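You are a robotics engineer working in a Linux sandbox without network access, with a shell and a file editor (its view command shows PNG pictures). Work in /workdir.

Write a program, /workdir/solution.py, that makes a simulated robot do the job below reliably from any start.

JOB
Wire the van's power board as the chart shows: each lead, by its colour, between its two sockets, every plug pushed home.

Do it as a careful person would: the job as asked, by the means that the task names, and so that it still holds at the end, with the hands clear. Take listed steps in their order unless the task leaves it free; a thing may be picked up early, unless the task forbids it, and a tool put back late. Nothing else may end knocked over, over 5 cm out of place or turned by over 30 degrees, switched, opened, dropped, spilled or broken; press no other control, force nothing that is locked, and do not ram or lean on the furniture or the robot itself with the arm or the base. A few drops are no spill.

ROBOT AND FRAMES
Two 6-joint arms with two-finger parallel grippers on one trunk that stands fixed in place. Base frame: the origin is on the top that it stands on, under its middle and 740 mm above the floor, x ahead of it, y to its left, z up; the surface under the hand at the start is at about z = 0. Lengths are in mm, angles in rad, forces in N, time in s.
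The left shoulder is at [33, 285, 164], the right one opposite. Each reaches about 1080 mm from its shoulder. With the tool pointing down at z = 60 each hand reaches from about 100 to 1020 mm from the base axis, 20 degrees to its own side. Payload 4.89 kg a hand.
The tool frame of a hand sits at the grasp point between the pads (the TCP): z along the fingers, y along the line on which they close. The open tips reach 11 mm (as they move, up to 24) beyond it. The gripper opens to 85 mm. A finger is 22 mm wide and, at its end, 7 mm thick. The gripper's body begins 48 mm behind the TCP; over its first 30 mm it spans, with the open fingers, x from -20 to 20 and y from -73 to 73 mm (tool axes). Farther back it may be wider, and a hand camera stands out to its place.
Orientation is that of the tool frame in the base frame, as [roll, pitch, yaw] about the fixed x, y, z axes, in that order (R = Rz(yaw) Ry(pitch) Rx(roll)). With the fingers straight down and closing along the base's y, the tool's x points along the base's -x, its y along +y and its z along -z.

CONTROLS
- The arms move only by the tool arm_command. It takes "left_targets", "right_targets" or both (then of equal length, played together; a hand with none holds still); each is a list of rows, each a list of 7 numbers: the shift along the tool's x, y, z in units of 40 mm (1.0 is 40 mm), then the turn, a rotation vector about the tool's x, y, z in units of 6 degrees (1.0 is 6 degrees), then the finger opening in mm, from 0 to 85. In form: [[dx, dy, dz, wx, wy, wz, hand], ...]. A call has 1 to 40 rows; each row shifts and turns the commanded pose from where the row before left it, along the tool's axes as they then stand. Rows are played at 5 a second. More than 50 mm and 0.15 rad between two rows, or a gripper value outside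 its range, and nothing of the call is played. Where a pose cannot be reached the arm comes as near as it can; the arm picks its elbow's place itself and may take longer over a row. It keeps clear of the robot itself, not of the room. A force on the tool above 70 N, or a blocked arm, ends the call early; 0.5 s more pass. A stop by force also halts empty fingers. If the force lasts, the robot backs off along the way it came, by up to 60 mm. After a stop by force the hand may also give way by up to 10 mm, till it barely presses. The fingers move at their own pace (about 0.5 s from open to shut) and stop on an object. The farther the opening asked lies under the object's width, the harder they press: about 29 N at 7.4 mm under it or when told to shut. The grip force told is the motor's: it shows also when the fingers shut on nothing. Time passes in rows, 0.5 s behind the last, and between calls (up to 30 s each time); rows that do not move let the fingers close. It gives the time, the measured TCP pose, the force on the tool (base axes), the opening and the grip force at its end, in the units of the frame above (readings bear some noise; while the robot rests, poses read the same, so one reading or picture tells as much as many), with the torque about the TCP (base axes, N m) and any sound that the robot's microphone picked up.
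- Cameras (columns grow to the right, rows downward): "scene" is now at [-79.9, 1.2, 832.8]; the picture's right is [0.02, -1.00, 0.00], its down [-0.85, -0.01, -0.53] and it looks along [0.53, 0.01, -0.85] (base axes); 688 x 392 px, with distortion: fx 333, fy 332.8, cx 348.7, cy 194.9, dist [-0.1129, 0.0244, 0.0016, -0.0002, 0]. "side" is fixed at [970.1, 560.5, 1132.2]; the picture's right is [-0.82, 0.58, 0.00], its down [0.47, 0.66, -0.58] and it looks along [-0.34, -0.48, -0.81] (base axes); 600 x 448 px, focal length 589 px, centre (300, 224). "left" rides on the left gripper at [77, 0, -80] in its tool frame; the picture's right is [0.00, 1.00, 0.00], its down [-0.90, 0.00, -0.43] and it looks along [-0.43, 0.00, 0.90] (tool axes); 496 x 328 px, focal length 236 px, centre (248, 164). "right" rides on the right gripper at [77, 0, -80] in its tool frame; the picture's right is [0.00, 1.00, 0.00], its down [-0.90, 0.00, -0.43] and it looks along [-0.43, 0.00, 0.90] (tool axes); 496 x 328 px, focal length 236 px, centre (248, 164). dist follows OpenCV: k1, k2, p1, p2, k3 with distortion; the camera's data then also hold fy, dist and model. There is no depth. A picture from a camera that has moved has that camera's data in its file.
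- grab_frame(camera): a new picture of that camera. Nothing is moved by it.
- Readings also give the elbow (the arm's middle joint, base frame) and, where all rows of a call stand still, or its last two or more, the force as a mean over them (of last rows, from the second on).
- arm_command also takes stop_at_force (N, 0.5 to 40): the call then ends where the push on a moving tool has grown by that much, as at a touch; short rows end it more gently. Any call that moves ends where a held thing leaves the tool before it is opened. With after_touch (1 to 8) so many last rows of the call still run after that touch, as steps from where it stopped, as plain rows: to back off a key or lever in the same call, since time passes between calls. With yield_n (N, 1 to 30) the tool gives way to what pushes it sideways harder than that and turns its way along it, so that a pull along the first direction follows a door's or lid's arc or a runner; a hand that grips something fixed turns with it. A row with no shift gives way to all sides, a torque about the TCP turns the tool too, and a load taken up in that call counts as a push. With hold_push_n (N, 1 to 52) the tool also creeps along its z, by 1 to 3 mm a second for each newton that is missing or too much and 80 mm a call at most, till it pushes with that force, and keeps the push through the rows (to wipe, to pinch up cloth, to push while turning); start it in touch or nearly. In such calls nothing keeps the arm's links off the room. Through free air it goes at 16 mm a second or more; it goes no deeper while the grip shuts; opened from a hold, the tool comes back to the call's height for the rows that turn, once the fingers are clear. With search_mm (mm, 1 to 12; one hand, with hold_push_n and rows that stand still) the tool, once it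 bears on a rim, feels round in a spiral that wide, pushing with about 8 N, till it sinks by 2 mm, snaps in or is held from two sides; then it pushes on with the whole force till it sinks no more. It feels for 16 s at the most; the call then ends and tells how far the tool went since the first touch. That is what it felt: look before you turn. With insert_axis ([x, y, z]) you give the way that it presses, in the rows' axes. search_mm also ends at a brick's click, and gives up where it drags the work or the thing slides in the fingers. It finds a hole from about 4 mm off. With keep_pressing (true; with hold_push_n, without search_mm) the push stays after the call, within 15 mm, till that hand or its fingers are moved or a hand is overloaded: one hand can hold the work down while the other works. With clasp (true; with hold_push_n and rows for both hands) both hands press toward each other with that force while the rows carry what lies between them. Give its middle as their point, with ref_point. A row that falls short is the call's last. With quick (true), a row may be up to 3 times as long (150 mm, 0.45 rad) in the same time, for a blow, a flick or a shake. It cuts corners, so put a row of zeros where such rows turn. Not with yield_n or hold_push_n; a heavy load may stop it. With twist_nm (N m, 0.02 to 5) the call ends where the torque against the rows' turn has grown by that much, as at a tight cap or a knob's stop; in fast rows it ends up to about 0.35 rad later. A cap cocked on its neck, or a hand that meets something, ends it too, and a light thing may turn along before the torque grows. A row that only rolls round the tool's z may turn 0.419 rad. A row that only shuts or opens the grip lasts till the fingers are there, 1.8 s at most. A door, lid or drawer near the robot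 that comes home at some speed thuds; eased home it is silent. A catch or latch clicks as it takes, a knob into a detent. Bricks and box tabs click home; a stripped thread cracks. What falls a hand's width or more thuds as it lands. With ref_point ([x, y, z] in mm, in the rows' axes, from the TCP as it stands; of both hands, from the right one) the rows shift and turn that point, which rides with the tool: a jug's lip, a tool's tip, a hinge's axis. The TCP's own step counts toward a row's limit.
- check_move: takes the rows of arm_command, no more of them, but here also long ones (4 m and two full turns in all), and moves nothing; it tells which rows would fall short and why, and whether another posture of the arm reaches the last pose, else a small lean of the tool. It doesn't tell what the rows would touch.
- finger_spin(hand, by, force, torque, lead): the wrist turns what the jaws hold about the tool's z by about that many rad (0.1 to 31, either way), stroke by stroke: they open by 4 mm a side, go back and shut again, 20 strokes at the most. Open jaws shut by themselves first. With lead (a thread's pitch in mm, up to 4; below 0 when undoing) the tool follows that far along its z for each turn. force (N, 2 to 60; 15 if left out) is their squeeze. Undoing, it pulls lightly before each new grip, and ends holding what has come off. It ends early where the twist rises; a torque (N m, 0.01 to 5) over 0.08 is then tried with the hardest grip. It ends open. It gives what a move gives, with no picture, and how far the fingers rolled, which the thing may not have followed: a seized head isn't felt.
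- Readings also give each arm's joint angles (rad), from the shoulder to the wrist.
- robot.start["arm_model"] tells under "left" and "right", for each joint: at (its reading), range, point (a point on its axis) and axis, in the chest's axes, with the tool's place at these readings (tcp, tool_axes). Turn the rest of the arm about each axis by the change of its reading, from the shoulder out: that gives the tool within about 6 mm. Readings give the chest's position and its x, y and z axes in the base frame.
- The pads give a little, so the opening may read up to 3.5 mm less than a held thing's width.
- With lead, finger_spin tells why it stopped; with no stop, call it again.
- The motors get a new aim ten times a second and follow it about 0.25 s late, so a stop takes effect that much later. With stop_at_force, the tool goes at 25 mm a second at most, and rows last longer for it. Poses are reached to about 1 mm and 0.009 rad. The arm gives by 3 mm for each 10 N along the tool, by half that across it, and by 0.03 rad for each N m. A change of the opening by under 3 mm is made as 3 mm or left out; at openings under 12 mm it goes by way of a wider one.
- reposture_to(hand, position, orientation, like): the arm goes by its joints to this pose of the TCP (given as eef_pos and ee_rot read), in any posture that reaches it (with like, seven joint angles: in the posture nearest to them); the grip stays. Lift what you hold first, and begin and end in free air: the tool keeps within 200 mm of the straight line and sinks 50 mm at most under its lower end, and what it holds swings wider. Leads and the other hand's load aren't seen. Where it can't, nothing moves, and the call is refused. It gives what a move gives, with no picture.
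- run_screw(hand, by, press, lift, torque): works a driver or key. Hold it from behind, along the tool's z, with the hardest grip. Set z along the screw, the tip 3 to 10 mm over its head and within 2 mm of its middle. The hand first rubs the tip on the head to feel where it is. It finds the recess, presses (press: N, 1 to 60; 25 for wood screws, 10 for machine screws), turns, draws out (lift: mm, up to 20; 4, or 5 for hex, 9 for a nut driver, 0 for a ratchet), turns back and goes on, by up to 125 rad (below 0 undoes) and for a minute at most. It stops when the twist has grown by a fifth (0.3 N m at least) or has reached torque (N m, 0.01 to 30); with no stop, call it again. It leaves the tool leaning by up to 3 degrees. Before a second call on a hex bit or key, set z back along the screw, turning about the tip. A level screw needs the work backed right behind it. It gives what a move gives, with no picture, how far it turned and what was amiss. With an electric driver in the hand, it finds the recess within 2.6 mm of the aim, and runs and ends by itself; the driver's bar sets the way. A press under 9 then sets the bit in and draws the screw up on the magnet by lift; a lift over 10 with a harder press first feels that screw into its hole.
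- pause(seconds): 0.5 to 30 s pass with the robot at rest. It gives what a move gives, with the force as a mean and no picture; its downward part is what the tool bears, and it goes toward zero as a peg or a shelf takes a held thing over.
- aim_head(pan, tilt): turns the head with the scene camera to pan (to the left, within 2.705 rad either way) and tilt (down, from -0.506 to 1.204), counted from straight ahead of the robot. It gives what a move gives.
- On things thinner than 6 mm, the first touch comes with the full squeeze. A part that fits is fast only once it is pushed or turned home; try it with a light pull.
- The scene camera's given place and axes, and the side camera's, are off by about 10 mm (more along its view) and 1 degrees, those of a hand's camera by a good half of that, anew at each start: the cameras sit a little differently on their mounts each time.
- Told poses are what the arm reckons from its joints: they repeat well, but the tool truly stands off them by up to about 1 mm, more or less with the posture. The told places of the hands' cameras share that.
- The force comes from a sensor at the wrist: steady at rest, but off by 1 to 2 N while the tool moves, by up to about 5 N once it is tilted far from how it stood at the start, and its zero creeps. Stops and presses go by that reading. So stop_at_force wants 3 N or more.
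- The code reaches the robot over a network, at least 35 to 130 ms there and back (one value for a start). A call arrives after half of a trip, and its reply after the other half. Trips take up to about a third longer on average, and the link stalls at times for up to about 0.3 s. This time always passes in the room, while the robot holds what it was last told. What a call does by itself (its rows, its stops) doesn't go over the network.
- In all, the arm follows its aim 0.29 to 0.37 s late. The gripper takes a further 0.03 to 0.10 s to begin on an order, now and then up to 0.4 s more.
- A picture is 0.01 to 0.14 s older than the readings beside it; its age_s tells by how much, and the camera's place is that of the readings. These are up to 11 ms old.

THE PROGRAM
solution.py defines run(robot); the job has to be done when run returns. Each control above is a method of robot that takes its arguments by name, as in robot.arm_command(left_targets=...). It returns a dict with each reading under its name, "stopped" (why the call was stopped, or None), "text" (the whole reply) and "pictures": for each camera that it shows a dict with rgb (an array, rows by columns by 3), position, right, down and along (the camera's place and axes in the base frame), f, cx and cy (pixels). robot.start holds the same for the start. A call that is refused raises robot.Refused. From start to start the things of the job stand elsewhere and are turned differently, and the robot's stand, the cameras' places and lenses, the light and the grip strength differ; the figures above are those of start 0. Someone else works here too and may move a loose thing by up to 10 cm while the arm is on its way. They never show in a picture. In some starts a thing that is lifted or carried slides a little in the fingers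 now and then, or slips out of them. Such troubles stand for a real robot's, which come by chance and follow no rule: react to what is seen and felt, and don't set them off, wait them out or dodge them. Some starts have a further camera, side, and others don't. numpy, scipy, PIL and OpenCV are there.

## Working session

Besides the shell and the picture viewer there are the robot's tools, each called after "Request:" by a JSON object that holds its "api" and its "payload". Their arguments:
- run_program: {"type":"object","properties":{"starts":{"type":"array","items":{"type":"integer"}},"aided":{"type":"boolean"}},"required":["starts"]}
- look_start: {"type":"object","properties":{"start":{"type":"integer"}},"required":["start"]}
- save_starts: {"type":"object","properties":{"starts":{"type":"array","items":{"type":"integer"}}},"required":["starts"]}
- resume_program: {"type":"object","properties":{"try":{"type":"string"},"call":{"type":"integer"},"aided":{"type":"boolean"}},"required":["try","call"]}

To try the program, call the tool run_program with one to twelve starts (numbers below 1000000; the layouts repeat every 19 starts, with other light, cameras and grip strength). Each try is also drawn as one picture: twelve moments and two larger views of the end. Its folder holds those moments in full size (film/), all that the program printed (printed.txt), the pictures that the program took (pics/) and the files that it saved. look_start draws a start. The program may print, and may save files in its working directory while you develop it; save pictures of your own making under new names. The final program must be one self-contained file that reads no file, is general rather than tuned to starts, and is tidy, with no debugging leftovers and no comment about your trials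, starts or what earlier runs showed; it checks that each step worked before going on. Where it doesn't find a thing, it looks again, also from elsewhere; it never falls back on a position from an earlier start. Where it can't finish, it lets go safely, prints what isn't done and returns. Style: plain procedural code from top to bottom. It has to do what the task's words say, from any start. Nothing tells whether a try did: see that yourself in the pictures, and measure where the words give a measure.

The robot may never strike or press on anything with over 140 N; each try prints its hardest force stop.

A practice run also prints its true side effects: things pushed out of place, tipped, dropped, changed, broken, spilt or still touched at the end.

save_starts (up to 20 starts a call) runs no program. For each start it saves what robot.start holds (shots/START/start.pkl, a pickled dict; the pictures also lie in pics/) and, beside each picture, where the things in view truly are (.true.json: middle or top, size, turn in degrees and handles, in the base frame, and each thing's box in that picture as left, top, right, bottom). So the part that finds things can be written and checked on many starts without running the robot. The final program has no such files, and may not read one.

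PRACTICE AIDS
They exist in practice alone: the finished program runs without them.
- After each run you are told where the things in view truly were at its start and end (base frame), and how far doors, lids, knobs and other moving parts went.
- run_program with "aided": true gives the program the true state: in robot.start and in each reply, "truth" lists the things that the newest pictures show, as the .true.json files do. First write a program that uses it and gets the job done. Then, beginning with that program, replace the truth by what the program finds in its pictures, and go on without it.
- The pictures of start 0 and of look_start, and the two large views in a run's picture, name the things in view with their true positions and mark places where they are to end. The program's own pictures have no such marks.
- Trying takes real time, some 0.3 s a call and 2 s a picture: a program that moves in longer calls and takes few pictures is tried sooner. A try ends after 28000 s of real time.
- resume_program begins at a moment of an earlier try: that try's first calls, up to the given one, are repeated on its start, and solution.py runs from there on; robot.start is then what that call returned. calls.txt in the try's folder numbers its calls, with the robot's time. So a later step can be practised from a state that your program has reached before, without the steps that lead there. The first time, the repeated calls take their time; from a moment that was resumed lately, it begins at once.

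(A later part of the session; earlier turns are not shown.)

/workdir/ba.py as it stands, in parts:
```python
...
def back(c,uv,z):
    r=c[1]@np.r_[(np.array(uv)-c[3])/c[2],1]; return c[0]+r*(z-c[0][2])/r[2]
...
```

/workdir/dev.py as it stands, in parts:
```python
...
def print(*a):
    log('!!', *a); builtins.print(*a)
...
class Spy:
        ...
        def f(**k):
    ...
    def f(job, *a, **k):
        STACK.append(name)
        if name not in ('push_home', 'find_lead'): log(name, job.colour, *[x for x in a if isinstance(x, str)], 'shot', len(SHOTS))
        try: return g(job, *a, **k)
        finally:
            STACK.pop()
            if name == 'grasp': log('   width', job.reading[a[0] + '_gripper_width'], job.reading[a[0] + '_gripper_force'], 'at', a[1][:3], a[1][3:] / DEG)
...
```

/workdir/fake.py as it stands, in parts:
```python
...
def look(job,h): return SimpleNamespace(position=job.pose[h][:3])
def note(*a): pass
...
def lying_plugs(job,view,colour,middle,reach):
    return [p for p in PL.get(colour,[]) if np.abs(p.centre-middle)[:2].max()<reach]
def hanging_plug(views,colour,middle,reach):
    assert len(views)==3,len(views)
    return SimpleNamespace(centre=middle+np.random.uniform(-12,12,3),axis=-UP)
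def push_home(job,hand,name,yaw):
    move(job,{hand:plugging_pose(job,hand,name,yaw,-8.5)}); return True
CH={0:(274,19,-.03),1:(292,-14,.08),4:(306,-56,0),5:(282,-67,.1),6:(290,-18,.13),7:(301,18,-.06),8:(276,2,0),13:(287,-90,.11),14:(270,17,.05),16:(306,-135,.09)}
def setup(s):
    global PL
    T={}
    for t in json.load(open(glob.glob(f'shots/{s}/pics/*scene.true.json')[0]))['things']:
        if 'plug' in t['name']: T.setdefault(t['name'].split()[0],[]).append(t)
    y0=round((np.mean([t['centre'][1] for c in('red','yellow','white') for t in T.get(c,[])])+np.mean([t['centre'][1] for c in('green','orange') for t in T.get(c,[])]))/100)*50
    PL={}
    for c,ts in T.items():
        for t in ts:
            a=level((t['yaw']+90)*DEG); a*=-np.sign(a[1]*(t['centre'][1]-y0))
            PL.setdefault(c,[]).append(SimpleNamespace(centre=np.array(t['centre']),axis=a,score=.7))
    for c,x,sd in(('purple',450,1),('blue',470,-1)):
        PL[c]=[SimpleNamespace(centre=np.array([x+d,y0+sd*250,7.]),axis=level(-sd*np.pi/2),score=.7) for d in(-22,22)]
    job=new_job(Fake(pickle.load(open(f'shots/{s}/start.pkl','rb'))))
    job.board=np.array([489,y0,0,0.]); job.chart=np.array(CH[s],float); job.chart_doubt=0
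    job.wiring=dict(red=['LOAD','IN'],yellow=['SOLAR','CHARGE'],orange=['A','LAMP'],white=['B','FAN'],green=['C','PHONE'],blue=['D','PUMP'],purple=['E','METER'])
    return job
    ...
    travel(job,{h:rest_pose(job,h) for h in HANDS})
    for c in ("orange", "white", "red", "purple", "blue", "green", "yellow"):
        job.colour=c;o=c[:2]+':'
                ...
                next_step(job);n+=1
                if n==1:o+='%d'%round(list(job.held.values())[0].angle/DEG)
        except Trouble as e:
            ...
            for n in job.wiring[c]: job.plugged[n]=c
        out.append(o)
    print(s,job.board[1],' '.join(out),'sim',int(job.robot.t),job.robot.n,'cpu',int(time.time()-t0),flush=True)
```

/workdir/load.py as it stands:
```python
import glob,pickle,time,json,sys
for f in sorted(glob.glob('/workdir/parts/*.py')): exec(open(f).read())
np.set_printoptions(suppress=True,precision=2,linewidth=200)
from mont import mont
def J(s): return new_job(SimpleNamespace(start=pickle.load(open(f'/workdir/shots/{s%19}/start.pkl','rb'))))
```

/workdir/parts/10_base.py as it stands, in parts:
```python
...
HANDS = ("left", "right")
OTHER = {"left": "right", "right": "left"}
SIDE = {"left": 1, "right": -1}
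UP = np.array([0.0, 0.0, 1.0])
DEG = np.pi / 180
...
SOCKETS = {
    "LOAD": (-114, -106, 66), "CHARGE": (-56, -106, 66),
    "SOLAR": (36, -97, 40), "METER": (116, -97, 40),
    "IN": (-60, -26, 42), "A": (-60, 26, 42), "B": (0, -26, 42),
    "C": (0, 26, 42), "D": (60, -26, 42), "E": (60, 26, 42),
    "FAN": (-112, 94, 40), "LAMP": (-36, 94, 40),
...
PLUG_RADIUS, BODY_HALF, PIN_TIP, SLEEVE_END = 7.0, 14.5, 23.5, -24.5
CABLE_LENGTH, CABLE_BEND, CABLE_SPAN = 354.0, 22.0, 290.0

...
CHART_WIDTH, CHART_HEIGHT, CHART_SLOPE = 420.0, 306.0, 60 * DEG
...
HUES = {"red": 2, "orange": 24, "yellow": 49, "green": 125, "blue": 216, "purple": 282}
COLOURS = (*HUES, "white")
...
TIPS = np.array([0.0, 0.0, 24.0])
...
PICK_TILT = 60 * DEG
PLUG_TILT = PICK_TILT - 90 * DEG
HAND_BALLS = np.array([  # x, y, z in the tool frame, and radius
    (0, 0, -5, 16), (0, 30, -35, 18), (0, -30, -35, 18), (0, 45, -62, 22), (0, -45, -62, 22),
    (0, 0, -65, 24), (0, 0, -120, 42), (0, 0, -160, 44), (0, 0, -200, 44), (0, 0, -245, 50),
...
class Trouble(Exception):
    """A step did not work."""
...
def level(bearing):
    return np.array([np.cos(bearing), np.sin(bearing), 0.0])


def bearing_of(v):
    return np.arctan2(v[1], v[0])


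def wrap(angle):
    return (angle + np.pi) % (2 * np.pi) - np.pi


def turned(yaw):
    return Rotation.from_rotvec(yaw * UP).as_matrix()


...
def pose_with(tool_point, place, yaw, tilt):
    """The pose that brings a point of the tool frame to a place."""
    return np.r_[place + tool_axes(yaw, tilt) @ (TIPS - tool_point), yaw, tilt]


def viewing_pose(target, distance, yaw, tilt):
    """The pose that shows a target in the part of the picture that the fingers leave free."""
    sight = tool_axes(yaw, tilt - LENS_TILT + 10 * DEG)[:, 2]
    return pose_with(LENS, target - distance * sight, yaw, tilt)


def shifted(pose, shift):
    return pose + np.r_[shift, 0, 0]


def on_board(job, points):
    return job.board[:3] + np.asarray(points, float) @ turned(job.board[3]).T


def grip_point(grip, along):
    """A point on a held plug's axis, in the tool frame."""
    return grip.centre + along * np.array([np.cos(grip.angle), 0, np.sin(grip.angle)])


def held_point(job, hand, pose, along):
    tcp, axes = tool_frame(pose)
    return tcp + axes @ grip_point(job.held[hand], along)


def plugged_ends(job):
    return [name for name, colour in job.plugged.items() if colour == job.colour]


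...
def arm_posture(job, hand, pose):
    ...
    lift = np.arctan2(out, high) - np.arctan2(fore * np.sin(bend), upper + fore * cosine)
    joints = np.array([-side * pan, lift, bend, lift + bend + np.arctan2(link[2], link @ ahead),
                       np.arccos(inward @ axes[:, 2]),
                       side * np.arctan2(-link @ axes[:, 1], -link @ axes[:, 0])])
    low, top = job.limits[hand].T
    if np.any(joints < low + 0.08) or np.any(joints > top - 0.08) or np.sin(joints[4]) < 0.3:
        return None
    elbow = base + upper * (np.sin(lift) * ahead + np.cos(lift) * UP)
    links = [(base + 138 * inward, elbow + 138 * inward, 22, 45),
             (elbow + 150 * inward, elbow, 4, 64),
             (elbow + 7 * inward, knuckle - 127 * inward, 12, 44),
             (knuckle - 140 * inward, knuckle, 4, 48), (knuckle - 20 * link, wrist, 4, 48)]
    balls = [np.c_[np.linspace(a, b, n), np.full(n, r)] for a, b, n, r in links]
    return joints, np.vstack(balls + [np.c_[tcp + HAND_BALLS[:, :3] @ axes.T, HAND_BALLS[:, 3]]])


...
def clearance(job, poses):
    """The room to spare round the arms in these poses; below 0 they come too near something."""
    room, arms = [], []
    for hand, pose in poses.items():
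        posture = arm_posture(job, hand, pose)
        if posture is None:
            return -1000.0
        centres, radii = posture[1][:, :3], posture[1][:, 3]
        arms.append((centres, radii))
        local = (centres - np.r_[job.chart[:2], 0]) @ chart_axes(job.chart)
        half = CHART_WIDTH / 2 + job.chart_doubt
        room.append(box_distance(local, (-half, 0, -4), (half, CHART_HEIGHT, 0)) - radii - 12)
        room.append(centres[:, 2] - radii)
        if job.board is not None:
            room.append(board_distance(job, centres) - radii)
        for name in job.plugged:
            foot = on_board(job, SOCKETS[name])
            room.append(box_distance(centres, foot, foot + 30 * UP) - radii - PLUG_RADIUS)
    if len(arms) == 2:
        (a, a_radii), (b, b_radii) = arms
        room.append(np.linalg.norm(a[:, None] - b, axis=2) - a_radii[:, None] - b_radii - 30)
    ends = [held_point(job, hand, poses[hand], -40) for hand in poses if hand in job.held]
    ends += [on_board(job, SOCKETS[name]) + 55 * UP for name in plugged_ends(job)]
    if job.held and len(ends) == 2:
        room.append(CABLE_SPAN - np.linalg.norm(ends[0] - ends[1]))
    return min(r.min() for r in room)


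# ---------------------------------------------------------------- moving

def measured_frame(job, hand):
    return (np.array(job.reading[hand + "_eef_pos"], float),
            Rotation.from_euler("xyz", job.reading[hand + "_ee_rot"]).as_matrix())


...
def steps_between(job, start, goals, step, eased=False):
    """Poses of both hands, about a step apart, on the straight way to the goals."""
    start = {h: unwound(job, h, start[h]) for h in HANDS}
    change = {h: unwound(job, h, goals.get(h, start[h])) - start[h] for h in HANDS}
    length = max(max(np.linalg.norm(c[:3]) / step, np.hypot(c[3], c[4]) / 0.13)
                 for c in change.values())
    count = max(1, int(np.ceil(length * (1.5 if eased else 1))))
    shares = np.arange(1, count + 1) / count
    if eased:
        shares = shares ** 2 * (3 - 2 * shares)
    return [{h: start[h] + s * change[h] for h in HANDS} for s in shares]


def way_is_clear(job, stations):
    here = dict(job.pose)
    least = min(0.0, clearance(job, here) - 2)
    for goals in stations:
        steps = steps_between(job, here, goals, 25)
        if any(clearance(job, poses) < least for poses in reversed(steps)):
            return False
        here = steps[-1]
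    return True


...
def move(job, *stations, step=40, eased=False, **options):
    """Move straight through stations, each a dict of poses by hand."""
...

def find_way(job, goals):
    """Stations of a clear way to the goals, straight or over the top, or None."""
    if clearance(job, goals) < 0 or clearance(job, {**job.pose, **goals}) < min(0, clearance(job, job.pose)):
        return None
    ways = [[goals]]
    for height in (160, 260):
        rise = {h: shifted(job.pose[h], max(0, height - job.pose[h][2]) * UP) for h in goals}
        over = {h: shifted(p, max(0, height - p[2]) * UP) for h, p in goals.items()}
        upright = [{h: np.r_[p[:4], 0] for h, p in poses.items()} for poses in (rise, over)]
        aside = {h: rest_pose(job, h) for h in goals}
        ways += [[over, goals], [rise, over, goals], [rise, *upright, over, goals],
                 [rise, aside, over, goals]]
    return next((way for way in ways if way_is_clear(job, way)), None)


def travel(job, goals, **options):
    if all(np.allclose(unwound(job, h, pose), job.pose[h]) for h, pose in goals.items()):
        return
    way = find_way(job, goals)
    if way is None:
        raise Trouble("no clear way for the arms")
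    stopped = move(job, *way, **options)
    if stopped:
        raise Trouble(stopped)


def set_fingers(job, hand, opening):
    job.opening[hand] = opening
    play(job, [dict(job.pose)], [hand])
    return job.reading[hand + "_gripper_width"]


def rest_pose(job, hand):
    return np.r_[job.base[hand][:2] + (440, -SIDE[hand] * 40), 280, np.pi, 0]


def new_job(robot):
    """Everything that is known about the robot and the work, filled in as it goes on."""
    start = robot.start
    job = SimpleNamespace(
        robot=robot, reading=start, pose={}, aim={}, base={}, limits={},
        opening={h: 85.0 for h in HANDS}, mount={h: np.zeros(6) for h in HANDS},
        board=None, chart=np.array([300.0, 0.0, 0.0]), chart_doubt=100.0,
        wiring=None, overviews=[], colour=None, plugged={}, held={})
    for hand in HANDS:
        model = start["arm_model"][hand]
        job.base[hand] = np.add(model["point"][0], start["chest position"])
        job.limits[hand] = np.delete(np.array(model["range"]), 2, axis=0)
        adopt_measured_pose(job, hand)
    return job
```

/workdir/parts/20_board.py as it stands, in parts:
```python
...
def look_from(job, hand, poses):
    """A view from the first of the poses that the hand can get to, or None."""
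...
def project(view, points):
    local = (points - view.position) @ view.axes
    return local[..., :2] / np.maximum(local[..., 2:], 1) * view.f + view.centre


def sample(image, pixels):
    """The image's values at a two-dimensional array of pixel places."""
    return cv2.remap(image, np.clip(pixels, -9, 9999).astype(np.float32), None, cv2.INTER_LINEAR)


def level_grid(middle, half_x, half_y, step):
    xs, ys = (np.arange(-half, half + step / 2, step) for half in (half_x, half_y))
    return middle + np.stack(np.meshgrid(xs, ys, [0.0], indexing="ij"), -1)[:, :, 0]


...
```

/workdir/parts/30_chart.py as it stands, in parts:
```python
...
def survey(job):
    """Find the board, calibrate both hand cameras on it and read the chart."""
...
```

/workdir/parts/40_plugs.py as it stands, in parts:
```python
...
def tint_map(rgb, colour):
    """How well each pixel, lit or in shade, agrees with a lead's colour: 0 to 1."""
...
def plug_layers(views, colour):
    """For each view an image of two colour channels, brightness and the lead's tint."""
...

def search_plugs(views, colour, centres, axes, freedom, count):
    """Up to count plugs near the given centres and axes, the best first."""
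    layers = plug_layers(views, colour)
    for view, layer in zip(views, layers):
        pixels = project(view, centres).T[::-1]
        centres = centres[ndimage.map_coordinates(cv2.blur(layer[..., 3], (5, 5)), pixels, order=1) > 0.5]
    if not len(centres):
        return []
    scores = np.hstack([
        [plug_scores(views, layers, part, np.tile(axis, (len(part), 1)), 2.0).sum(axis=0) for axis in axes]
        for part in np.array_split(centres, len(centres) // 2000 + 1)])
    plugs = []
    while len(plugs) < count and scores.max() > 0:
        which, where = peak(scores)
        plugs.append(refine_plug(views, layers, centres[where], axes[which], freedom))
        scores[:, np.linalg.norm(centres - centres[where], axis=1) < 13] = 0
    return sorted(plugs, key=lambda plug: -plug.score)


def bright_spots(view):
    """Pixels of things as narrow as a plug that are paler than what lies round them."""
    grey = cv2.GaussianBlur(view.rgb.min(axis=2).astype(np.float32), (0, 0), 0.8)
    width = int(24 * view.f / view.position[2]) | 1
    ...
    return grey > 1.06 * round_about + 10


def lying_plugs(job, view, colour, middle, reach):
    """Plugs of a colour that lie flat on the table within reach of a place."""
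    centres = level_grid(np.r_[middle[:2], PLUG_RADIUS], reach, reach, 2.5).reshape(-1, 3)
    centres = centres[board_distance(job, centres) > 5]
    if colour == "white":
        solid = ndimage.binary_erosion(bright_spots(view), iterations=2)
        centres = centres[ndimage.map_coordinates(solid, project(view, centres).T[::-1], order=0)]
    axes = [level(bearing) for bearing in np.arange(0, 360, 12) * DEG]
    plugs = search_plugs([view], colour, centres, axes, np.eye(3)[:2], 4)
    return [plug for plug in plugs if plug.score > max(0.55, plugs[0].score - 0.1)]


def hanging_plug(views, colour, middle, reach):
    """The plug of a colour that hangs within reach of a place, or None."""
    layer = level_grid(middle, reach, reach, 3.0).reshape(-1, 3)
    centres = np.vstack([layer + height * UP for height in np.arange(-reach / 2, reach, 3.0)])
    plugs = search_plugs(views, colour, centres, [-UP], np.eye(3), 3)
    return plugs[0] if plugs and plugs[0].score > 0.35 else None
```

```bash
cd /workdir && python - <<'E'
p='parts/10_base.py';s=open(p).read()
s=s.replace("elbow + 138 * inward, 22, 45)","elbow + 138 * inward, 40, 43)")
s=s.replace("(half, CHART_HEIGHT, 0)) - radii - 12)","(half, CHART_HEIGHT, 0)) - radii - 3)")
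s=s.replace("PLUG_TILT = PICK_TILT - 90 * DEG\n","PLUG_TILT = PICK_TILT - 90 * DEG\nCARRY_HEIGHT = 260.0  # clears the arches of plugged cables\n")
a=s.index('def find_way');b=s.index('def travel')
s=s[:a]+'''def raised(pose, height=CARRY_HEIGHT):
    return shifted(pose, max(0, height - pose[2]) * UP)


def find_way(job, goals):
    """Stations of a clear way to the goals, over the top unless they are near, or None."""
    if clearance(job, goals) < 0 or clearance(job, {**job.pose, **goals}) < min(0, clearance(job, job.pose)):
        return None
    near = all(np.linalg.norm((pose - job.pose[h])[:2]) < 90 for h, pose in goals.items())
    ways = [[goals]] if near or not job.plugged else []
    for height in (CARRY_HEIGHT, 150):
        rise = {h: raised(job.pose[h], height) for h in goals}
        over = {h: raised(pose, height) for h, pose in goals.items()}
        upright = [{h: np.r_[p[:4], 0] for h, p in poses.items()} for poses in (rise, over)]
        drawn_in = [{h: np.r_[p[:3], np.pi, PLUG_TILT] for h, p in poses.items()} for poses in (rise, over)]
        aside = [{h: rest_pose(job, h) for h in goals}]
        ways += [[rise, *between, over, goals] for between in ([], upright, drawn_in, aside)]
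    return next((way for way in ways if way_is_clear(job, way)), None)


'''+s[b:]
s=s.replace("    count = max(1, int(np.ceil(length * (1.5 if eased else 1))))","    count = max(1, int(np.ceil(length * (1.5 if eased else 1))))")
open(p,'w').write(s)

p='parts/40_plugs.py';s=open(p).read()
s=s.replace('''def hanging_plug(''','''def clutter(view, plug):
    """The share of the fingers' room beside a lying plug that leads take up."""
    leads = np.max([bright_spots(view), *(tint_map(view.rgb, colour) for colour in HUES)], axis=0)
    room = np.vstack([level_grid(np.array([0, side, -3]), 16, 5, 1.0) for side in (-16, 16)])
    places = plug.centre + room @ turned(bearing_of(plug.axis)).T
    return sample(leads, project(view, places)).mean()


def hanging_plug(''')
s+='''def held_plug(job, hand, views):
    """The plug in a hand, from the views of that hand and of the other one."""
    (tcp, axes), grip = measured_frame(job, hand), job.held[hand]
    layers = plug_layers(views, job.colour)
    side = np.sign((views[1].position - tcp) @ axes[:, 1])
    finger = np.array(list(itertools.product((-13, 13), (6 * side, 16 * side), (-50, 26))))
    hidden = np.zeros(layers[1].shape[:2], np.uint8)
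    cv2.fillConvexPoly(hidden, cv2.convexHull(np.int32(project(views[1], tcp + finger @ axes.T))), 1)
    layers[1][hidden > 0, 3] = 0
    centres = tcp + (grip.centre + level_grid(0, 15, 15, 1.5).reshape(-1, 3)[:, (0, 2, 1)]) @ axes.T
    leans = [axes @ level(grip.angle + lean)[[0, 2, 1]] for lean in np.arange(-36, 37, 6) * DEG]
    plugs = search_plugs(views, layers, centres, leans, np.eye(3), 2)
    return plugs[0] if plugs else None


'''
s=s.replace('''def search_plugs(views, colour, centres, axes, freedom, count):
    """Up to count plugs near the given centres and axes, the best first."""
    layers = plug_layers(views, colour)
    for view, layer in zip(views, layers):
        pixels = project(view, centres).T[::-1]
        centres = centres[ndimage.map_coordinates(cv2.blur(layer[..., 3], (5, 5)), pixels, order=1) > 0.5]
''','''def tinted(views, layers, places):
    """Those of the places that have the lead's colour in all views."""
    for view, layer in zip(views, layers):
        pixels = project(view, places).T[::-1]
        places = places[ndimage.map_coordinates(cv2.blur(layer[..., 3], (5, 5)), pixels, order=1) > 0.5]
    return places


def search_plugs(views, layers, centres, axes, freedom, count):
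    """Up to count plugs near the given centres and axes, the best first."""
''')
s=s.replace("""    plugs = search_plugs([view], colour, centres, axes, np.eye(3)[:2], 4)
""","""    layers = plug_layers([view], colour)
    plugs = search_plugs([view], layers, tinted([view], layers, centres), axes, np.eye(3)[:2], 4)
""")
s=s.replace("""    plugs = search_plugs(views, colour, centres, [-UP], np.eye(3), 3)
""","""    layers = plug_layers(views, colour)
    plugs = search_plugs(views, layers, tinted(views, layers, centres), [-UP], np.eye(3), 3)
""")
open(p,'w').write(s)
E
cat > parts/50_leads.py <<'E'
# ---------------------------------------------------------------- picking a lead up

def grasp(job, hand, pose, centre, angle):
    """Go straight to a pose and shut the fingers on the plug that is there."""
    before, opening = job.pose[hand], job.opening[hand]
    blocked = move(job, {hand: pose}, step=10, stop_at_force=10)
    if blocked or not 11.5 < set_fingers(job, hand, 0) < 15.2:
        set_fingers(job, hand, opening)
        move(job, {hand: before}, step=10)
        raise Trouble("the fingers met something" if blocked else "the fingers missed the plug")
    tcp, axes = measured_frame(job, hand)
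    job.held[hand] = SimpleNamespace(centre=(centre - tcp) @ axes * (1, 0, 1), angle=angle)


def check_grips(job):
    lost = [hand for hand in job.held if job.reading[hand + "_gripper_width"] < 2]
    for hand in lost:
        del job.held[hand]
    if lost:
        raise Trouble("a plug slipped out of the fingers")


def lift_clear(job, hand):
    """Rise to carrying height, stepping aside wherever a cable holds the hand back."""
    for swing in (np.pi, np.pi / 2, -np.pi / 2, 0):
        low = job.pose[hand]
        if low[2] > CARRY_HEIGHT - 1 or not move(job, {hand: raised(low)}, step=10, stop_at_force=6):
            return
        eased = raised(low, job.pose[hand][2] - 30)
        move(job, {hand: eased}, step=10)
        aside = {hand: shifted(eased, 50 * level(eased[3] + swing))}
        if way_is_clear(job, [aside]):
            move(job, aside, step=10, stop_at_force=6)
    raise Trouble("the hand is caught in a cable")


def nearer_first(job, place):
    return HANDS if place[1] > job.board[1] else HANDS[::-1]


def make_room_for(job, hand):
    job.opening[hand] = 85
    travel(job, {OTHER[hand]: rest_pose(job, OTHER[hand])})


def look_down(job, target, distance):
    """A view of a place on the table from above, or None."""
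    for hand in nearer_first(job, target):
        make_room_for(job, hand)
        view = look_from(job, hand, [
            viewing_pose(target, distance, np.pi + SIDE[hand] * turn * DEG, tilt * DEG)
            for tilt, turn in itertools.product((15, 0, 30, -15), (90, 60, 120, 30, 0, -45, -90))])
        if view:
            return view
    return None


def survey_table(job, outs):
    views = [look_down(job, on_board(job, (x, side * out, 0)), 260)
             for side, out, x in itertools.product((1, -1), outs, (-80, 90))]
    job.overviews = [view for view in views if view]


def find_lead(job):
    """The plugs of the lead on the table, from a fresh close view, each with its clutter."""
    for outs in ((), (280,), (220, 400)):
        if outs:
            survey_table(job, outs)
        seen = [plug for view in job.overviews
                for plug in lying_plugs(job, view, job.colour, view.position, 260)]
        for rough in sorted(seen, key=lambda plug: -plug.score)[:2 if outs else 1]:
            view = look_down(job, rough.centre, 190)
            plugs = lying_plugs(job, view, job.colour, rough.centre, 130) if view else []
            for plug in plugs:
                plug.clutter = clutter(view, plug)
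            if plugs:
                return plugs
    raise Trouble("the lead was not found")


def picking_pose(plug, turn, tilt):
    return np.r_[plug.centre[:2], 1 + 11 * abs(np.sin(tilt)), bearing_of(plug.axis) + turn, tilt]


def plan_pick(job, plugs):
    """The best way to pick one of the plugs: (hand, plug, turn off its axis, tilt)."""
    options = []
    for hand, plug, turn, (rank, tilt) in itertools.product(
            HANDS, plugs, np.array([0, 10, -10, 25, -25]) * DEG,
            enumerate(np.array([60, 30, 0, -20, -35]) * DEG)):
        pose = picking_pose(plug, turn, tilt)
        if all(clearance(job, {hand: raised(pose, height)}) > 1 for height in (0, 100, CARRY_HEIGHT)):
            far = hand != nearer_first(job, plug.centre)[0]
            cost = rank + 3 * far + 15 * abs(turn) + 100 * plug.clutter + job.random.random()
            options.append((cost, (hand, plug, turn, tilt)))
    if not options:
        raise Trouble("the plugs are out of reach")
    return min(options, key=lambda option: option[0])[1]


def pick_up(job):
    hand, plug, turn, tilt = plan_pick(job, find_lead(job))
    make_room_for(job, hand)
    travel(job, {hand: shifted(picking_pose(plug, turn, tilt), 30 * UP)})
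    plugs = lying_plugs(job, look(job, hand), job.colour, plug.centre, 8)
    if not plugs or plugs[0].axis @ plug.axis < 0.97:
        raise Trouble("the plug is no longer where it was")
    pose = picking_pose(plugs[0], turn, tilt)
    set_fingers(job, hand, 24 + 20 * abs(turn))
    move(job, {hand: shifted(pose, 22 * UP)})
    grasp(job, hand, pose, plugs[0].centre, tilt)


# ---------------------------------------------------------------- taking the second plug

def holding_pose(job, holder, spot, yaw):
    """The holder's pose that lets the free plug hang at a spot."""
    grip = job.held[holder]
    rise = grip.angle - PLUG_TILT
    arch = rise + np.pi / 2
    ahead = -SLEEVE_END * np.cos(rise) + CABLE_BEND * (1 - np.cos(arch))
    drop = CABLE_LENGTH + CABLE_BEND * (np.sin(arch) - arch) - SLEEVE_END * (1 - np.sin(rise))
    return pose_with(grip.centre, spot + ahead * level(yaw) + drop * UP, yaw, PLUG_TILT)


def facing_pose(place, yaw, back, above=0):
    return np.r_[place + back * level(yaw) + above * UP, yaw, PLUG_TILT]


def side_looks(spot, yaw):
    return [facing_pose(spot, yaw + swing * DEG, 70, 55) for swing in (-30, 30, 0)]


def plan_hang(job, holder):
    """A spot beside the board where both hands can work: (spot, holder's pose, taker's yaw)."""
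    taker, near = OTHER[holder], SIDE[nearer_first(job, job.pose[holder])[0]]
    for side, out, height, turn, x in itertools.product(
            (near, -near), (250, 210), (210, 170, 130), np.array([90, 65, 40]) * DEG, (0, -50, 50)):
        spot, yaw = on_board(job, (x, side * out, height)), np.pi - SIDE[taker] * max(turn, 70 * DEG)
        top = holding_pose(job, holder, spot, np.pi - SIDE[holder] * turn)
        if all(clearance(job, {holder: top, taker: pose}) > 6
               for pose in [facing_pose(spot, yaw, -20), *side_looks(spot, yaw)]):
            return spot, top, yaw
    raise Trouble("there is no room to hand the lead over")


def hoist(job, holder, top):
    """Raise the lead off its place before carrying it to the pose where it is to hang."""
    lift_clear(job, holder)
    make_room_for(job, holder)
    job.opening[holder], here = 0, job.pose[holder]
    for share, angles in itertools.product((0, 0.5, 1), (here[3:], (here[3], 0), top[3:])):
        high = {holder: np.r_[here[:2] + share * (top - here)[:2], top[2], angles]}
        if way_is_clear(job, [high]):
            move(job, high, step=35, eased=True)
            break
    check_grips(job)
    travel(job, {holder: top}, step=35, eased=True)
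    check_grips(job)


def carry_side_by_side(job):
    for x, turn in itertools.product((0, -40), (80, 60, 40)):
        goals = {hand: np.r_[on_board(job, (x, SIDE[hand] * 100, 340)),
                             np.pi - SIDE[hand] * turn * DEG, PLUG_TILT] for hand in HANDS}
        if way_is_clear(job, [goals]):
            move(job, goals, step=30)
            break
    check_grips(job)


def take_free_plug(job):
    """Lift the lead till its free plug hangs, and take that with the other hand."""
    holder, = job.held
    taker = OTHER[holder]
    spot, top, yaw = plan_hang(job, holder)
    if np.linalg.norm((top - job.pose[holder])[:3]) > 5:
        hoist(job, holder, top)
    job.opening[taker] = 85
    views = [view for view in (look_from(job, taker, [pose]) for pose in side_looks(spot, yaw)) if view]
    check_grips(job)
    plug = hanging_plug(views, job.colour, spot, 60) if len(views) > 1 else None
    if plug is None:
        raise Trouble("the hanging plug was not found")
    job.opening[taker] = 40
    travel(job, {taker: facing_pose(plug.centre, yaw, 25)})
    grasp(job, taker, facing_pose(plug.centre, yaw, -3), plug.centre, PICK_TILT)
    carry_side_by_side(job)


def let_hang(job, hand):
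    """Let go of one plug so that it hangs from the other hand, to be taken anew."""
    carry_side_by_side(job)
    spot, top, yaw = plan_hang(job, OTHER[hand])
    travel(job, {OTHER[hand]: top, hand: facing_pose(spot, yaw, 25, 30)}, step=30)
    check_grips(job)
    del job.held[hand]
    set_fingers(job, hand, 85)
    move(job, {hand: facing_pose(spot, yaw, 80, 45)}, step=20)


E
cat > parts/60_insert.py <<'E'
# ---------------------------------------------------------------- plugging in

def plugging_pose(job, hand, name, yaw, height):
    """The pose that holds the plug upright with its pin's tip at a height over a socket."""
    grip = job.held[hand]
    return pose_with(grip_point(grip, PIN_TIP), on_board(job, SOCKETS[name]) + height * UP,
                     yaw, grip.angle - np.pi / 2)


def working_yaws(job, hand, name):
    """The yaws at which a hand has room to work at a socket, the most comfortable first."""
    others = SimpleNamespace(**{**vars(job), "held": {}})
    others.plugged = {socket: colour for socket, colour in job.plugged.items() if socket != name}
    socket = on_board(job, SOCKETS[name])
    yaws = np.pi - SIDE[hand] * np.array([60, 80, 40, 100, 120, 20, 140, 0, 160]) * DEG
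    return [yaw for yaw in yaws
            if all(clearance(others, {hand: np.r_[socket + height * UP, yaw, tilt]}) > 4
                   for height, tilt in ((14, PLUG_TILT), (200, PLUG_TILT), (28, 0)))]


def watching_poses(hand, over):
    """Poses from which the other hand sees the side of this hand's plug, past its own fingers."""
    for swing, side in itertools.product((115, 100, 130), (SIDE[hand], -SIDE[hand])):
        yield pose_with(np.array([0, -100 * side, 85]), over[:3], over[3] + side * swing * DEG, PLUG_TILT)


def plan_plugging(job, hand, name):
    """Poses with the plug high over its socket and the other hand watching it, or None."""
    for height, yaw in itertools.product((CARRY_HEIGHT, 220), working_yaws(job, hand, name)):
        home = plugging_pose(job, hand, name, yaw, -10)
        for watch in watching_poses(hand, raised(home, height)):
            goals = {hand: raised(home, height), OTHER[hand]: watch}
            if clearance(job, {**goals, hand: home}) > 0 and find_way(job, goals):
                return goals
    return None


def fit_for_plugging(grip):
    """Whether a plug stands well enough out of the fingers to be pushed in."""
    ahead = (grip.centre - TIPS) @ (grip_point(grip, 1) - grip.centre)
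    return abs(grip.angle - PICK_TILT) < 13 * DEG and -8 < ahead < 8


def measure_grip(job, hand):
    """Look how the plug sits in the fingers, in case it has slid."""
    plug = held_plug(job, hand, [look(job, hand), look(job, OTHER[hand])])
    if plug is None:
        return
    tcp, axes = measured_frame(job, hand)
    axis = plug.axis @ axes
    seen = SimpleNamespace(centre=(plug.centre - tcp) @ axes * (1, 0, 1), angle=np.arctan2(axis[2], axis[0]))
    change = grip_point(seen, PIN_TIP) - grip_point(job.held[hand], PIN_TIP)
    log("   seen-believed", (plug.centre - tcp) @ axes - job.held[hand].centre, "pin", change, "angle %.1f" % (seen.angle / DEG), plug.scores * 100)
    if np.linalg.norm(change) > 3 and plug.scores.min() > 0.2:
        job.held[hand] = seen


def pin_offset(job, hand, name):
    """Where the held plug's tip is, from the mouth of a socket."""
    tcp, axes = measured_frame(job, hand)
    return tcp + axes @ grip_point(job.held[hand], PIN_TIP) - on_board(job, SOCKETS[name])


def feel(job, hand, shift):
    """Shift the hand a little and give the force on it once it rests."""
    play(job, [{**job.pose, hand: shifted(job.pose[hand], shift)}] * 2, [hand])
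    return np.array(job.reading[hand + "_ft_force"])


def relax(job, hand):
    feel(job, hand, 0.9 * (measured_frame(job, hand)[0] - job.aim[hand][0]))


def press(job, hand, limit):
    """Push down by small steps, giving way sideways; tell whether it is "home", "in" or "out"."""
    zero, force, heights, snapped = feel(job, hand, 0 * UP), 0 * UP, [], False
    for _ in range(30):
        force = feel(job, hand, np.r_[0.15 * force[:2], -1.6]) - zero
        log("push", np.r_[0, 0, measured_frame(job, hand)[0][2] - (heights or [measured_frame(job, hand)[0][2]])[0]], force)
        if force[2] > 2:
            heights.append(measured_frame(job, hand)[0][2])
        sunk = heights[0] - heights[-1] if heights else 0
        if force[2] > 11 and (snapped or sunk < 0.6):
            break
        snapped |= "snap" in job.reading["text"]
        if force[2] > limit:
            break
    relax(job, hand)
    return "home" if snapped else "in" if sunk > 1.5 else "out"


def start_plug(job, hand, name, yaw):
    """Feel for the hole with the pin, and push as hard as the grip can hold."""
    hover = plugging_pose(job, hand, name, yaw, 2)
    move(job, {hand: shifted(hover, 14 * UP)}, step=25, eased=True)
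    check_grips(job)
    hover = shifted(hover, 16 * UP - pin_offset(job, hand, name))
    if move(job, {hand: hover}, step=3, stop_at_force=6):
        hover = shifted(job.pose[hand], 4 * UP)
    offsets = level_grid(0, 3.2, 1.4, 1.4).reshape(-1, 3)
    offsets = [np.array([ahead, aside, 0]) for aside in (0, 1.4, -1.4) for ahead in (0, 1.7, -1.7, 3.4, -3.4)]
    for offset in sorted(offsets, key=lambda offset: np.hypot(offset[0], 1.6 * offset[1])):
        move(job, {hand: raised(job.pose[hand], hover[2])}, {hand: shifted(hover, turned(yaw) @ offset)}, step=2)
        outcome = press(job, hand, 0.55 * job.reading[hand + "_gripper_force"])
        note(job, outcome, hand, name)
        check_grips(job)
        if outcome != "out":
            return outcome
    return "out"


def press_on_shoulder(job, hand, name, yaw):
    """Push a plug that stands part way in its socket home, with the finger tips on its top."""
    above = {hand: np.r_[on_board(job, SOCKETS[name]) + 38 * UP, yaw, 0]}
    move(job, above, step=5)
    set_fingers(job, hand, 8)
    zero, force, snapped = feel(job, hand, 0 * UP), 0 * UP, False
    while force[2] < (15 if snapped else 42) and job.pose[hand][2] > above[hand][2] - 36:
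        snapped |= "snap" in job.reading["text"]
        force = feel(job, hand, np.r_[0.1 * force[:2], -2.5]) - zero
        log("push", np.r_[0, 0, measured_frame(job, hand)[0][2] - 24 - above[hand][2]], force)
    snapped |= "snap" in job.reading["text"]
    relax(job, hand)
    set_fingers(job, hand, 24)
    return snapped


def plug_in(job, hand, name, goals):
    travel(job, goals, step=30)
    check_grips(job)
    measure_grip(job, hand)
    yaw = goals[hand][3]
    if not fit_for_plugging(job.held[hand]):
        raise Trouble("the plug has slid in the fingers")
    outcome = start_plug(job, hand, name, yaw)
    if outcome == "out":
        lift_clear(job, hand)
        raise Trouble("the pin did not find " + name)
    del job.held[hand]
    set_fingers(job, hand, 24)
    if outcome == "in" and not press_on_shoulder(job, hand, name, yaw):
        pull_out(job, hand, name, yaw)
        raise Trouble("the plug did not go home in " + name)
    move(job, {hand: shifted(job.pose[hand], 25 * UP + 20 * level(yaw))}, step=10)
    job.plugged[name] = job.colour
    lift_clear(job, hand)


def pull_out(job, hand, name, yaw):
    """Take the plug that stands in a socket, from close by, and draw it out."""
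    centre = on_board(job, SOCKETS[name]) + BODY_HALF * UP
    grasp(job, hand, facing_pose(centre, yaw, -3), centre, PICK_TILT)
    job.plugged.pop(name, None)
    zero, force = feel(job, hand, 0 * UP), 0 * UP
    while job.pose[hand][2] < centre[2] + 20:
        force = feel(job, hand, np.r_[0.15 * force[:2], 2.5]) - zero
    lift_clear(job, hand)


def unplug(job, name):
    """Take a lead whose other end is loose back out of its socket."""
    centre = on_board(job, SOCKETS[name]) + BODY_HALF * UP
    for hand in nearer_first(job, centre):
        for yaw in working_yaws(job, hand, name):
            make_room_for(job, hand)
            job.opening[hand] = 26
            travel(job, {hand: raised(facing_pose(centre, yaw, 20))})
            move(job, {hand: facing_pose(centre, yaw, 20, 45)}, step=25, eased=True)
            move(job, {hand: facing_pose(centre, yaw, 20, 8)}, step=5, stop_at_force=8)
            return pull_out(job, hand, name, yaw)
    raise Trouble("there is no room at " + name)


E
cat > parts/70_run.py <<'E'
# ---------------------------------------------------------------- the job

def plug_next(job, free):
    """Plug a held plug into a free socket, leaving the other hand one that it can reach."""
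    pairs = list(itertools.product(job.held, free))
    middle = np.mean([SOCKETS[name][1] for name in free])
    pairs.sort(key=lambda pair: (SIDE[pair[0]] * (SOCKETS[pair[1]][1] - middle) < 0, abs(SOCKETS[pair[1]][1])))
    for hand, name in pairs:
        if all(working_yaws(job, OTHER[hand], other) for other in free if other != name):
            goals = plan_plugging(job, hand, name)
            if goals:
                return plug_in(job, hand, name, goals)
    raise Trouble("there is no room at " + " or ".join(free))


def next_step(job):
    """Do the one thing that brings the lead in hand nearer to being wired."""
    free = [name for name in job.wiring[job.colour] if name not in job.plugged]
    askew = [hand for hand, grip in job.held.items() if not fit_for_plugging(grip)]
    if len(job.held) == len(free) and not askew:
        plug_next(job, free)
    elif len(job.held) == 2:
        let_hang(job, askew[0])
    elif len(free) == 1:
        for hand in askew:
            raise KeyError("lay down")
        unplug(job, *plugged_ends(job))
    elif job.held:
        take_free_plug(job)
    else:
        pick_up(job)
    check_grips(job)


def wire_lead(job, colour):
    job.colour, setbacks = colour, 0
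    while len(plugged_ends(job)) < 2:
        try:
            next_step(job)
        except Trouble as trouble:
            print(f"{colour} lead: {trouble}")
            setbacks += 1
            if setbacks > 3:
                raise


def run(robot):
    job = new_job(robot)
    survey(job)
    for colour in sorted(COLOURS, key=lambda c: -sum(SOCKETS[name][0] for name in job.wiring[c])):
        wire_lead(job, colour)
    look_down(job, on_board(job, (0, 0, 40)), 330)
    travel(job, {hand: rest_pose(job, hand) for hand in HANDS})
E
sed -i 's/wiring=None, overviews/random=np.random.default_rng(0), wiring=None, overviews/' parts/10_base.py
python - <<'E'
p='/workdir/fake.py';s=open(p).read()
a=s.index('def push_home');b=s.index('def setup') if 'CH={' not in s else s.index('CH={')
s=s[:a]+'''def start_plug(job,hand,name,yaw):
    move(job,{hand:plugging_pose(job,hand,name,yaw,-8.5)}); INFO.append(f'{hand[0]}{name}{round(-SIDE[hand]*wrap(yaw-np.pi)/DEG)}'); return 'home'
def clutter(v,p): return 0
def log(*a): pass
INFO=[];_play=play;MINC=[99]
def play(job,steps,hands,**k):
    c=min(clearance(job,p) for p in steps)
    if c<-1: INFO.append(f'CLR{c:.0f}:'+'>'.join(f'{f.name}:{f.lineno}' for f in traceback.extract_stack()[-4:-2]))
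    return _play(job,steps,hands,**k)
'''+s[b:]
s=s.replace("out.append(o)","out.append(o+str(INFO).replace(\"'\",''));INFO.clear()").replace("o+='%d'%round(","o+=list(job.held)[0][0]+'%d'%round(")
s=s.replace('("orange", "white", "red", "purple", "blue", "green", "yellow")','("purple","green","blue","yellow","orange", "white", "red")')
open(p,'w').write(s)
E
export OMP_NUM_THREADS=1 && (python fake.py 0 1 4 5 6 & python fake.py 7 8 13 14 16; wait) 2>&1 | cut -c1-700
```

```text
0 -50.0 pu:l60 !!there is no room at E or METER@[] gr:r60 !!there is no room at C or PHONE@[] bl:r60 !!there is no room at D or PUMP@[] ye:l60 !!there is no room at SOLAR or CHARGE@[] or:r60 !!there is no room at A or LAMP@[] wh:l60 !!there is no room at B or FAN@[] re:l60 !!there is no room at LOAD or IN@[] sim 343 130 cpu 16
7 -50.0 pu:l60 !!there is no room at E or METER@[] gr:r60 !!there is no room at C or PHONE@[] bl:r60 !!there is no room at D or PUMP@[] ye:l60 !!there is no room at SOLAR or CHARGE@[] or:r60 !!there is no room at A or LAMP@[] wh:l60 !!there is no room at B or FAN@[] re:l60 !!there is no room at LOAD or IN@[] sim 348 131 cpu 18
1 -50.0 pu:l60 !!there is no room at E or METER@[] gr:r0 !!there is no room to hand the lead over@let_hang:194[CLR-11:take_free_plug:188>carry_side_by_side:167] bl:r60 !!there is no room at D or PUMP@[] ye:l60 !!there is no room at SOLAR or CHARGE@[] or:r60 !!there is no room at A or LAMP@[] wh:l60 !!there is no room at B or FAN@[] re:l60 !!there is no room at LOAD or IN@[] sim 349 132 cpu 15
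8 -100.0 pu:l60 !!there is no room at E or METER@[] gr:r60 !!there is no room at C or PHONE@[] bl:r60 !!there is no room at D or PUMP@[] ye:l60 !!there is no room at SOLAR or CHARGE@[] or:r60 !!there is no room at A or LAMP@[] wh:l60 !!there is no room at B or FAN@[] re:l60 !!there is no room at LOAD or IN@[] sim 352 132 cpu 16
13 -150.0 pu:l60 !!there is no room at E or METER@[] gr:r-20 !!there is no room to hand the lead over@let_hang:194[CLR-15:take_free_plug:188>carry_side_by_side:167] bl:r-20 !!there is no room to hand the lead over@let_hang:194[CLR-7:take_free_plug:188>carry_side_by_side:167] ye:l30 !!there is no room to hand the lead over@let_hang:194[CLR-3:take_free_plug:188>carry_side_by_side:167] or: !!the plugs are out of reach@pick_up:102[] wh:l60 !!there is no room at B or FAN@[] re:l60 !!there is no room at LOAD or IN@[] sim 301 117 cpu 10
4 50.0 pu:l60 !!there is no room at E or METER@[] gr:r30 !!there is no room to hand the lead over@let_hang:194[] bl:r30 !!there is no room to hand the lead over@let_hang:194[] ye:l0 !!there is no room to hand the lead over@let_hang:194[CLR-8:take_free_plug:188>carry_side_by_side:167] or:r0 !!there is no room to hand the lead over@let_hang:194[CLR-15:take_free_plug:188>carry_side_by_side:167] wh:l60 !!there is no room at B or FAN@[] re:l60 !!there is no room at LOAD or IN@[] sim 347 133 cpu 12
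5 50.0 pu:l60 !!there is no room at E or METER@[] gr:r30 !!there is no room to hand the lead over@let_hang:194[] bl:r30 !!there is no room to hand the lead over@let_hang:194[] ye:l60 !!there is no room at SOLAR or CHARGE@[] or:r0 !!there is no room to hand the lead over@let_hang:194[] wh:l60 !!there is no room at B or FAN@[] re:l60 !!there is no room at LOAD or IN@[] sim 348 133 cpu 14
14 0.0 pu:l60 !!there is no room at E or METER@[] gr:r60 !!there is no room at C or PHONE@[] bl:r60 !!there is no room at D or PUMP@[] ye:l60 !!there is no room at SOLAR or CHARGE@[] or:r60 !!there is no room at A or LAMP@[] wh:l60 !!there is no room at B or FAN@[] re:l60 !!there is no room at LOAD or IN@[] sim 345 130 cpu 16
16 -50.0 pu:l60 !!there is no room at E or METER@[] gr:r0 !!there is no room to hand the lead over@let_hang:194[CLR-11:take_free_plug:188>carry_side_by_side:167] bl:r0 !!there is no room to hand the lead over@let_hang:194[CLR-14:take_free_plug:188>carry_side_by_side:167] ye:l0 !!there is no room to hand the lead over@let_hang:194[] or:r0 !!there is no room to hand the lead over@let_hang:194[CLR-11:take_free_plug:188>carry_side_by_side:167] wh:l60 !!there is no room at B or FAN@[] re:l60 !!there is no room at LOAD or IN@[] sim 346 134 cpu 11
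6 50.0 pu:l60 !!there is no room at E or METER@[] gr:r30 !!there is no room to hand the lead over@let_hang:194[] bl:r60 !!there is no room at D or PUMP@[] ye:l60 !!there is no room at SOLAR or CHARGE@[] or:r60 !!there is no room at A or LAMP@[] wh:l60 !!there is no room at B or FAN@[] re:l60 !!there is no room at LOAD or IN@[] sim 354 132 cpu 15
```

```bash
cd /workdir && python - <<'E'
p='parts/10_base.py';s=open(p).read()
a=s.index("    ends = [held_point");b=s.index("    return min(r.min() for r in room)")
s=s[:a]+s[b:]
s=s.replace('''    return min(r.min() for r in room)
''','''    return min(r.min() for r in room)


def slack(job, poses):
    """How much farther the plugs of the lead in hand could part before its cable is taut."""
    ends = [held_point(job, hand, poses[hand], -40) for hand in job.held]
    ends += [on_board(job, SOCKETS[name]) + 55 * UP for name in plugged_ends(job)]
    return CABLE_SPAN - (np.linalg.norm(ends[0] - ends[1]) if len(ends) == 2 else 0)
''')
s=s.replace("354.0, 22.0, 290.0","354.0, 22.0, 300.0")
s=s.replace('''    here = dict(job.pose)
    least = min(0.0, clearance(job, here) - 2)
    for goals in stations:
        steps = steps_between(job, here, goals, 25)
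        if any(clearance(job, poses) < least for poses in reversed(steps)):
''','''    here = dict(job.pose)
    least_room, least_slack = min(0, clearance(job, here) - 2), min(0, slack(job, here) - 2)
    for goals in stations:
        steps = steps_between(job, here, goals, 25)
        if any(slack(job, poses) < least_slack or clearance(job, poses) < least_room
               for poses in reversed(steps)):
''')
open(p,'w').write(s)
p='parts/60_insert.py';s=open(p).read()
s=s.replace("[0, -100 * side, 85]","[0, 100 * side, 85]")
s=s.replace("""    others = SimpleNamespace(**{**vars(job), "held": {}})
""","""    others = SimpleNamespace(**vars(job))
""")
s=s.replace("""            if clearance(job, {**goals, hand: home}) > 0 and find_way(job, goals):""","""            down = {**goals, hand: home}
            if min(clearance(job, down), slack(job, down)) > 0 and find_way(job, goals):""")
open(p,'w').write(s)
E
export OMP_NUM_THREADS=1 && (python fake.py 0 1 4 5 6 & python fake.py 7 8 13 14 16; wait) 2>&1 | cut -c1-700
```

```text
7 -50.0 pu:l60[lE60, rMETER60] gr:r60[rC60, lPHONE60] bl:r60[rD60, lPUMP60] ye:l60[lSOLAR60, rCHARGE60] or:r60[rA60, lLAMP60] wh:l60[rB60, lFAN80] re:l60[lIN60, rLOAD60] sim 487 201 cpu 7
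0 -50.0 pu:l60[lE60, rMETER60] gr:r60[rC60, lPHONE60] bl:r60[rD60, lPUMP60] ye:l60[lSOLAR60, rCHARGE60] or:r60[rA60, lLAMP60] wh:l60[rB60, lFAN60] re:l60[lIN60, rLOAD60] sim 482 200 cpu 8
8 -100.0 pu:l60[lE60, rMETER60] gr:r60[rC60, lPHONE60] bl:r60[rD60, lPUMP60] ye:l60[lSOLAR60, rCHARGE60] or:r60[rA60, lLAMP60] wh:l60[rB60, lFAN60] re:l60[lIN60, rLOAD60] sim 490 202 cpu 8
1 -50.0 pu:l60[lE60, rMETER60] gr:r0[rC60, lPHONE60] bl:r60[rD60, lPUMP60] ye:l60[lSOLAR60, rCHARGE60] or:r60[rA60, lLAMP60] wh:l60[rB60, lFAN60] re:l60[lIN60, rLOAD60] sim 505 212 cpu 8
13 -150.0 pu:l60[lE60, rMETER20] gr:r-20[rC60, lPHONE60] bl:r-20[rD60, lPUMP60] ye:l30[lSOLAR60, rCHARGE60] or: !!the plugs are out of reach@pick_up:102[] wh:l60[rB60, lFAN60] re:l60[lIN60, rLOAD80] sim 474 207 cpu 11
4 50.0 pu:l60[lE60, rMETER60] gr:r30[rC60, lPHONE60] bl:r30[rD60, lPUMP60] ye:l0[lSOLAR60, rCHARGE60] or:r0[rA60, lLAMP60] wh:l60[rB60, lFAN60] re:l60[lIN60, rLOAD80] sim 555 243 cpu 13
14 0.0 pu:l60[lE60, rMETER60] gr:r60[rC60, lPHONE60] bl:r60[rD60, lPUMP60] ye:l60[lSOLAR60, rCHARGE60] or:r60[rA60, lLAMP60] wh:l60[rB60, lFAN60] re:l60[lIN60, rLOAD60] sim 483 200 cpu 8
5 50.0 pu:l60[lE60, rMETER60] gr:r30[rC60, lPHONE60] bl:r30[rD60, lPUMP60] ye:l60[lSOLAR60, rCHARGE60] or:r0[rA60, lLAMP60] wh:l60[rB60, lFAN60] re:l60[lIN60, rLOAD80] sim 539 233 cpu 11
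16 -50.0 pu:l60[lE60, rMETER60] gr:r0[rC60, lPHONE60] bl:r0[rD60, lPUMP60] ye:l0[lSOLAR60, rCHARGE60] or:r0[rA60, lLAMP60] wh:l60[rB60, lFAN60] re:l60[lIN60, rLOAD80] sim 554 244 cpu 13
6 50.0 pu:l60[lE60, rMETER60] gr:r30[rC60, lPHONE60] bl:r60[rD60, lPUMP60] ye:l60[lSOLAR60, rCHARGE60] or:r60[rA60, lLAMP60] wh:l60[rB60, lFAN60] re:l60[lIN60, rLOAD80] sim 511 212 cpu 9
```

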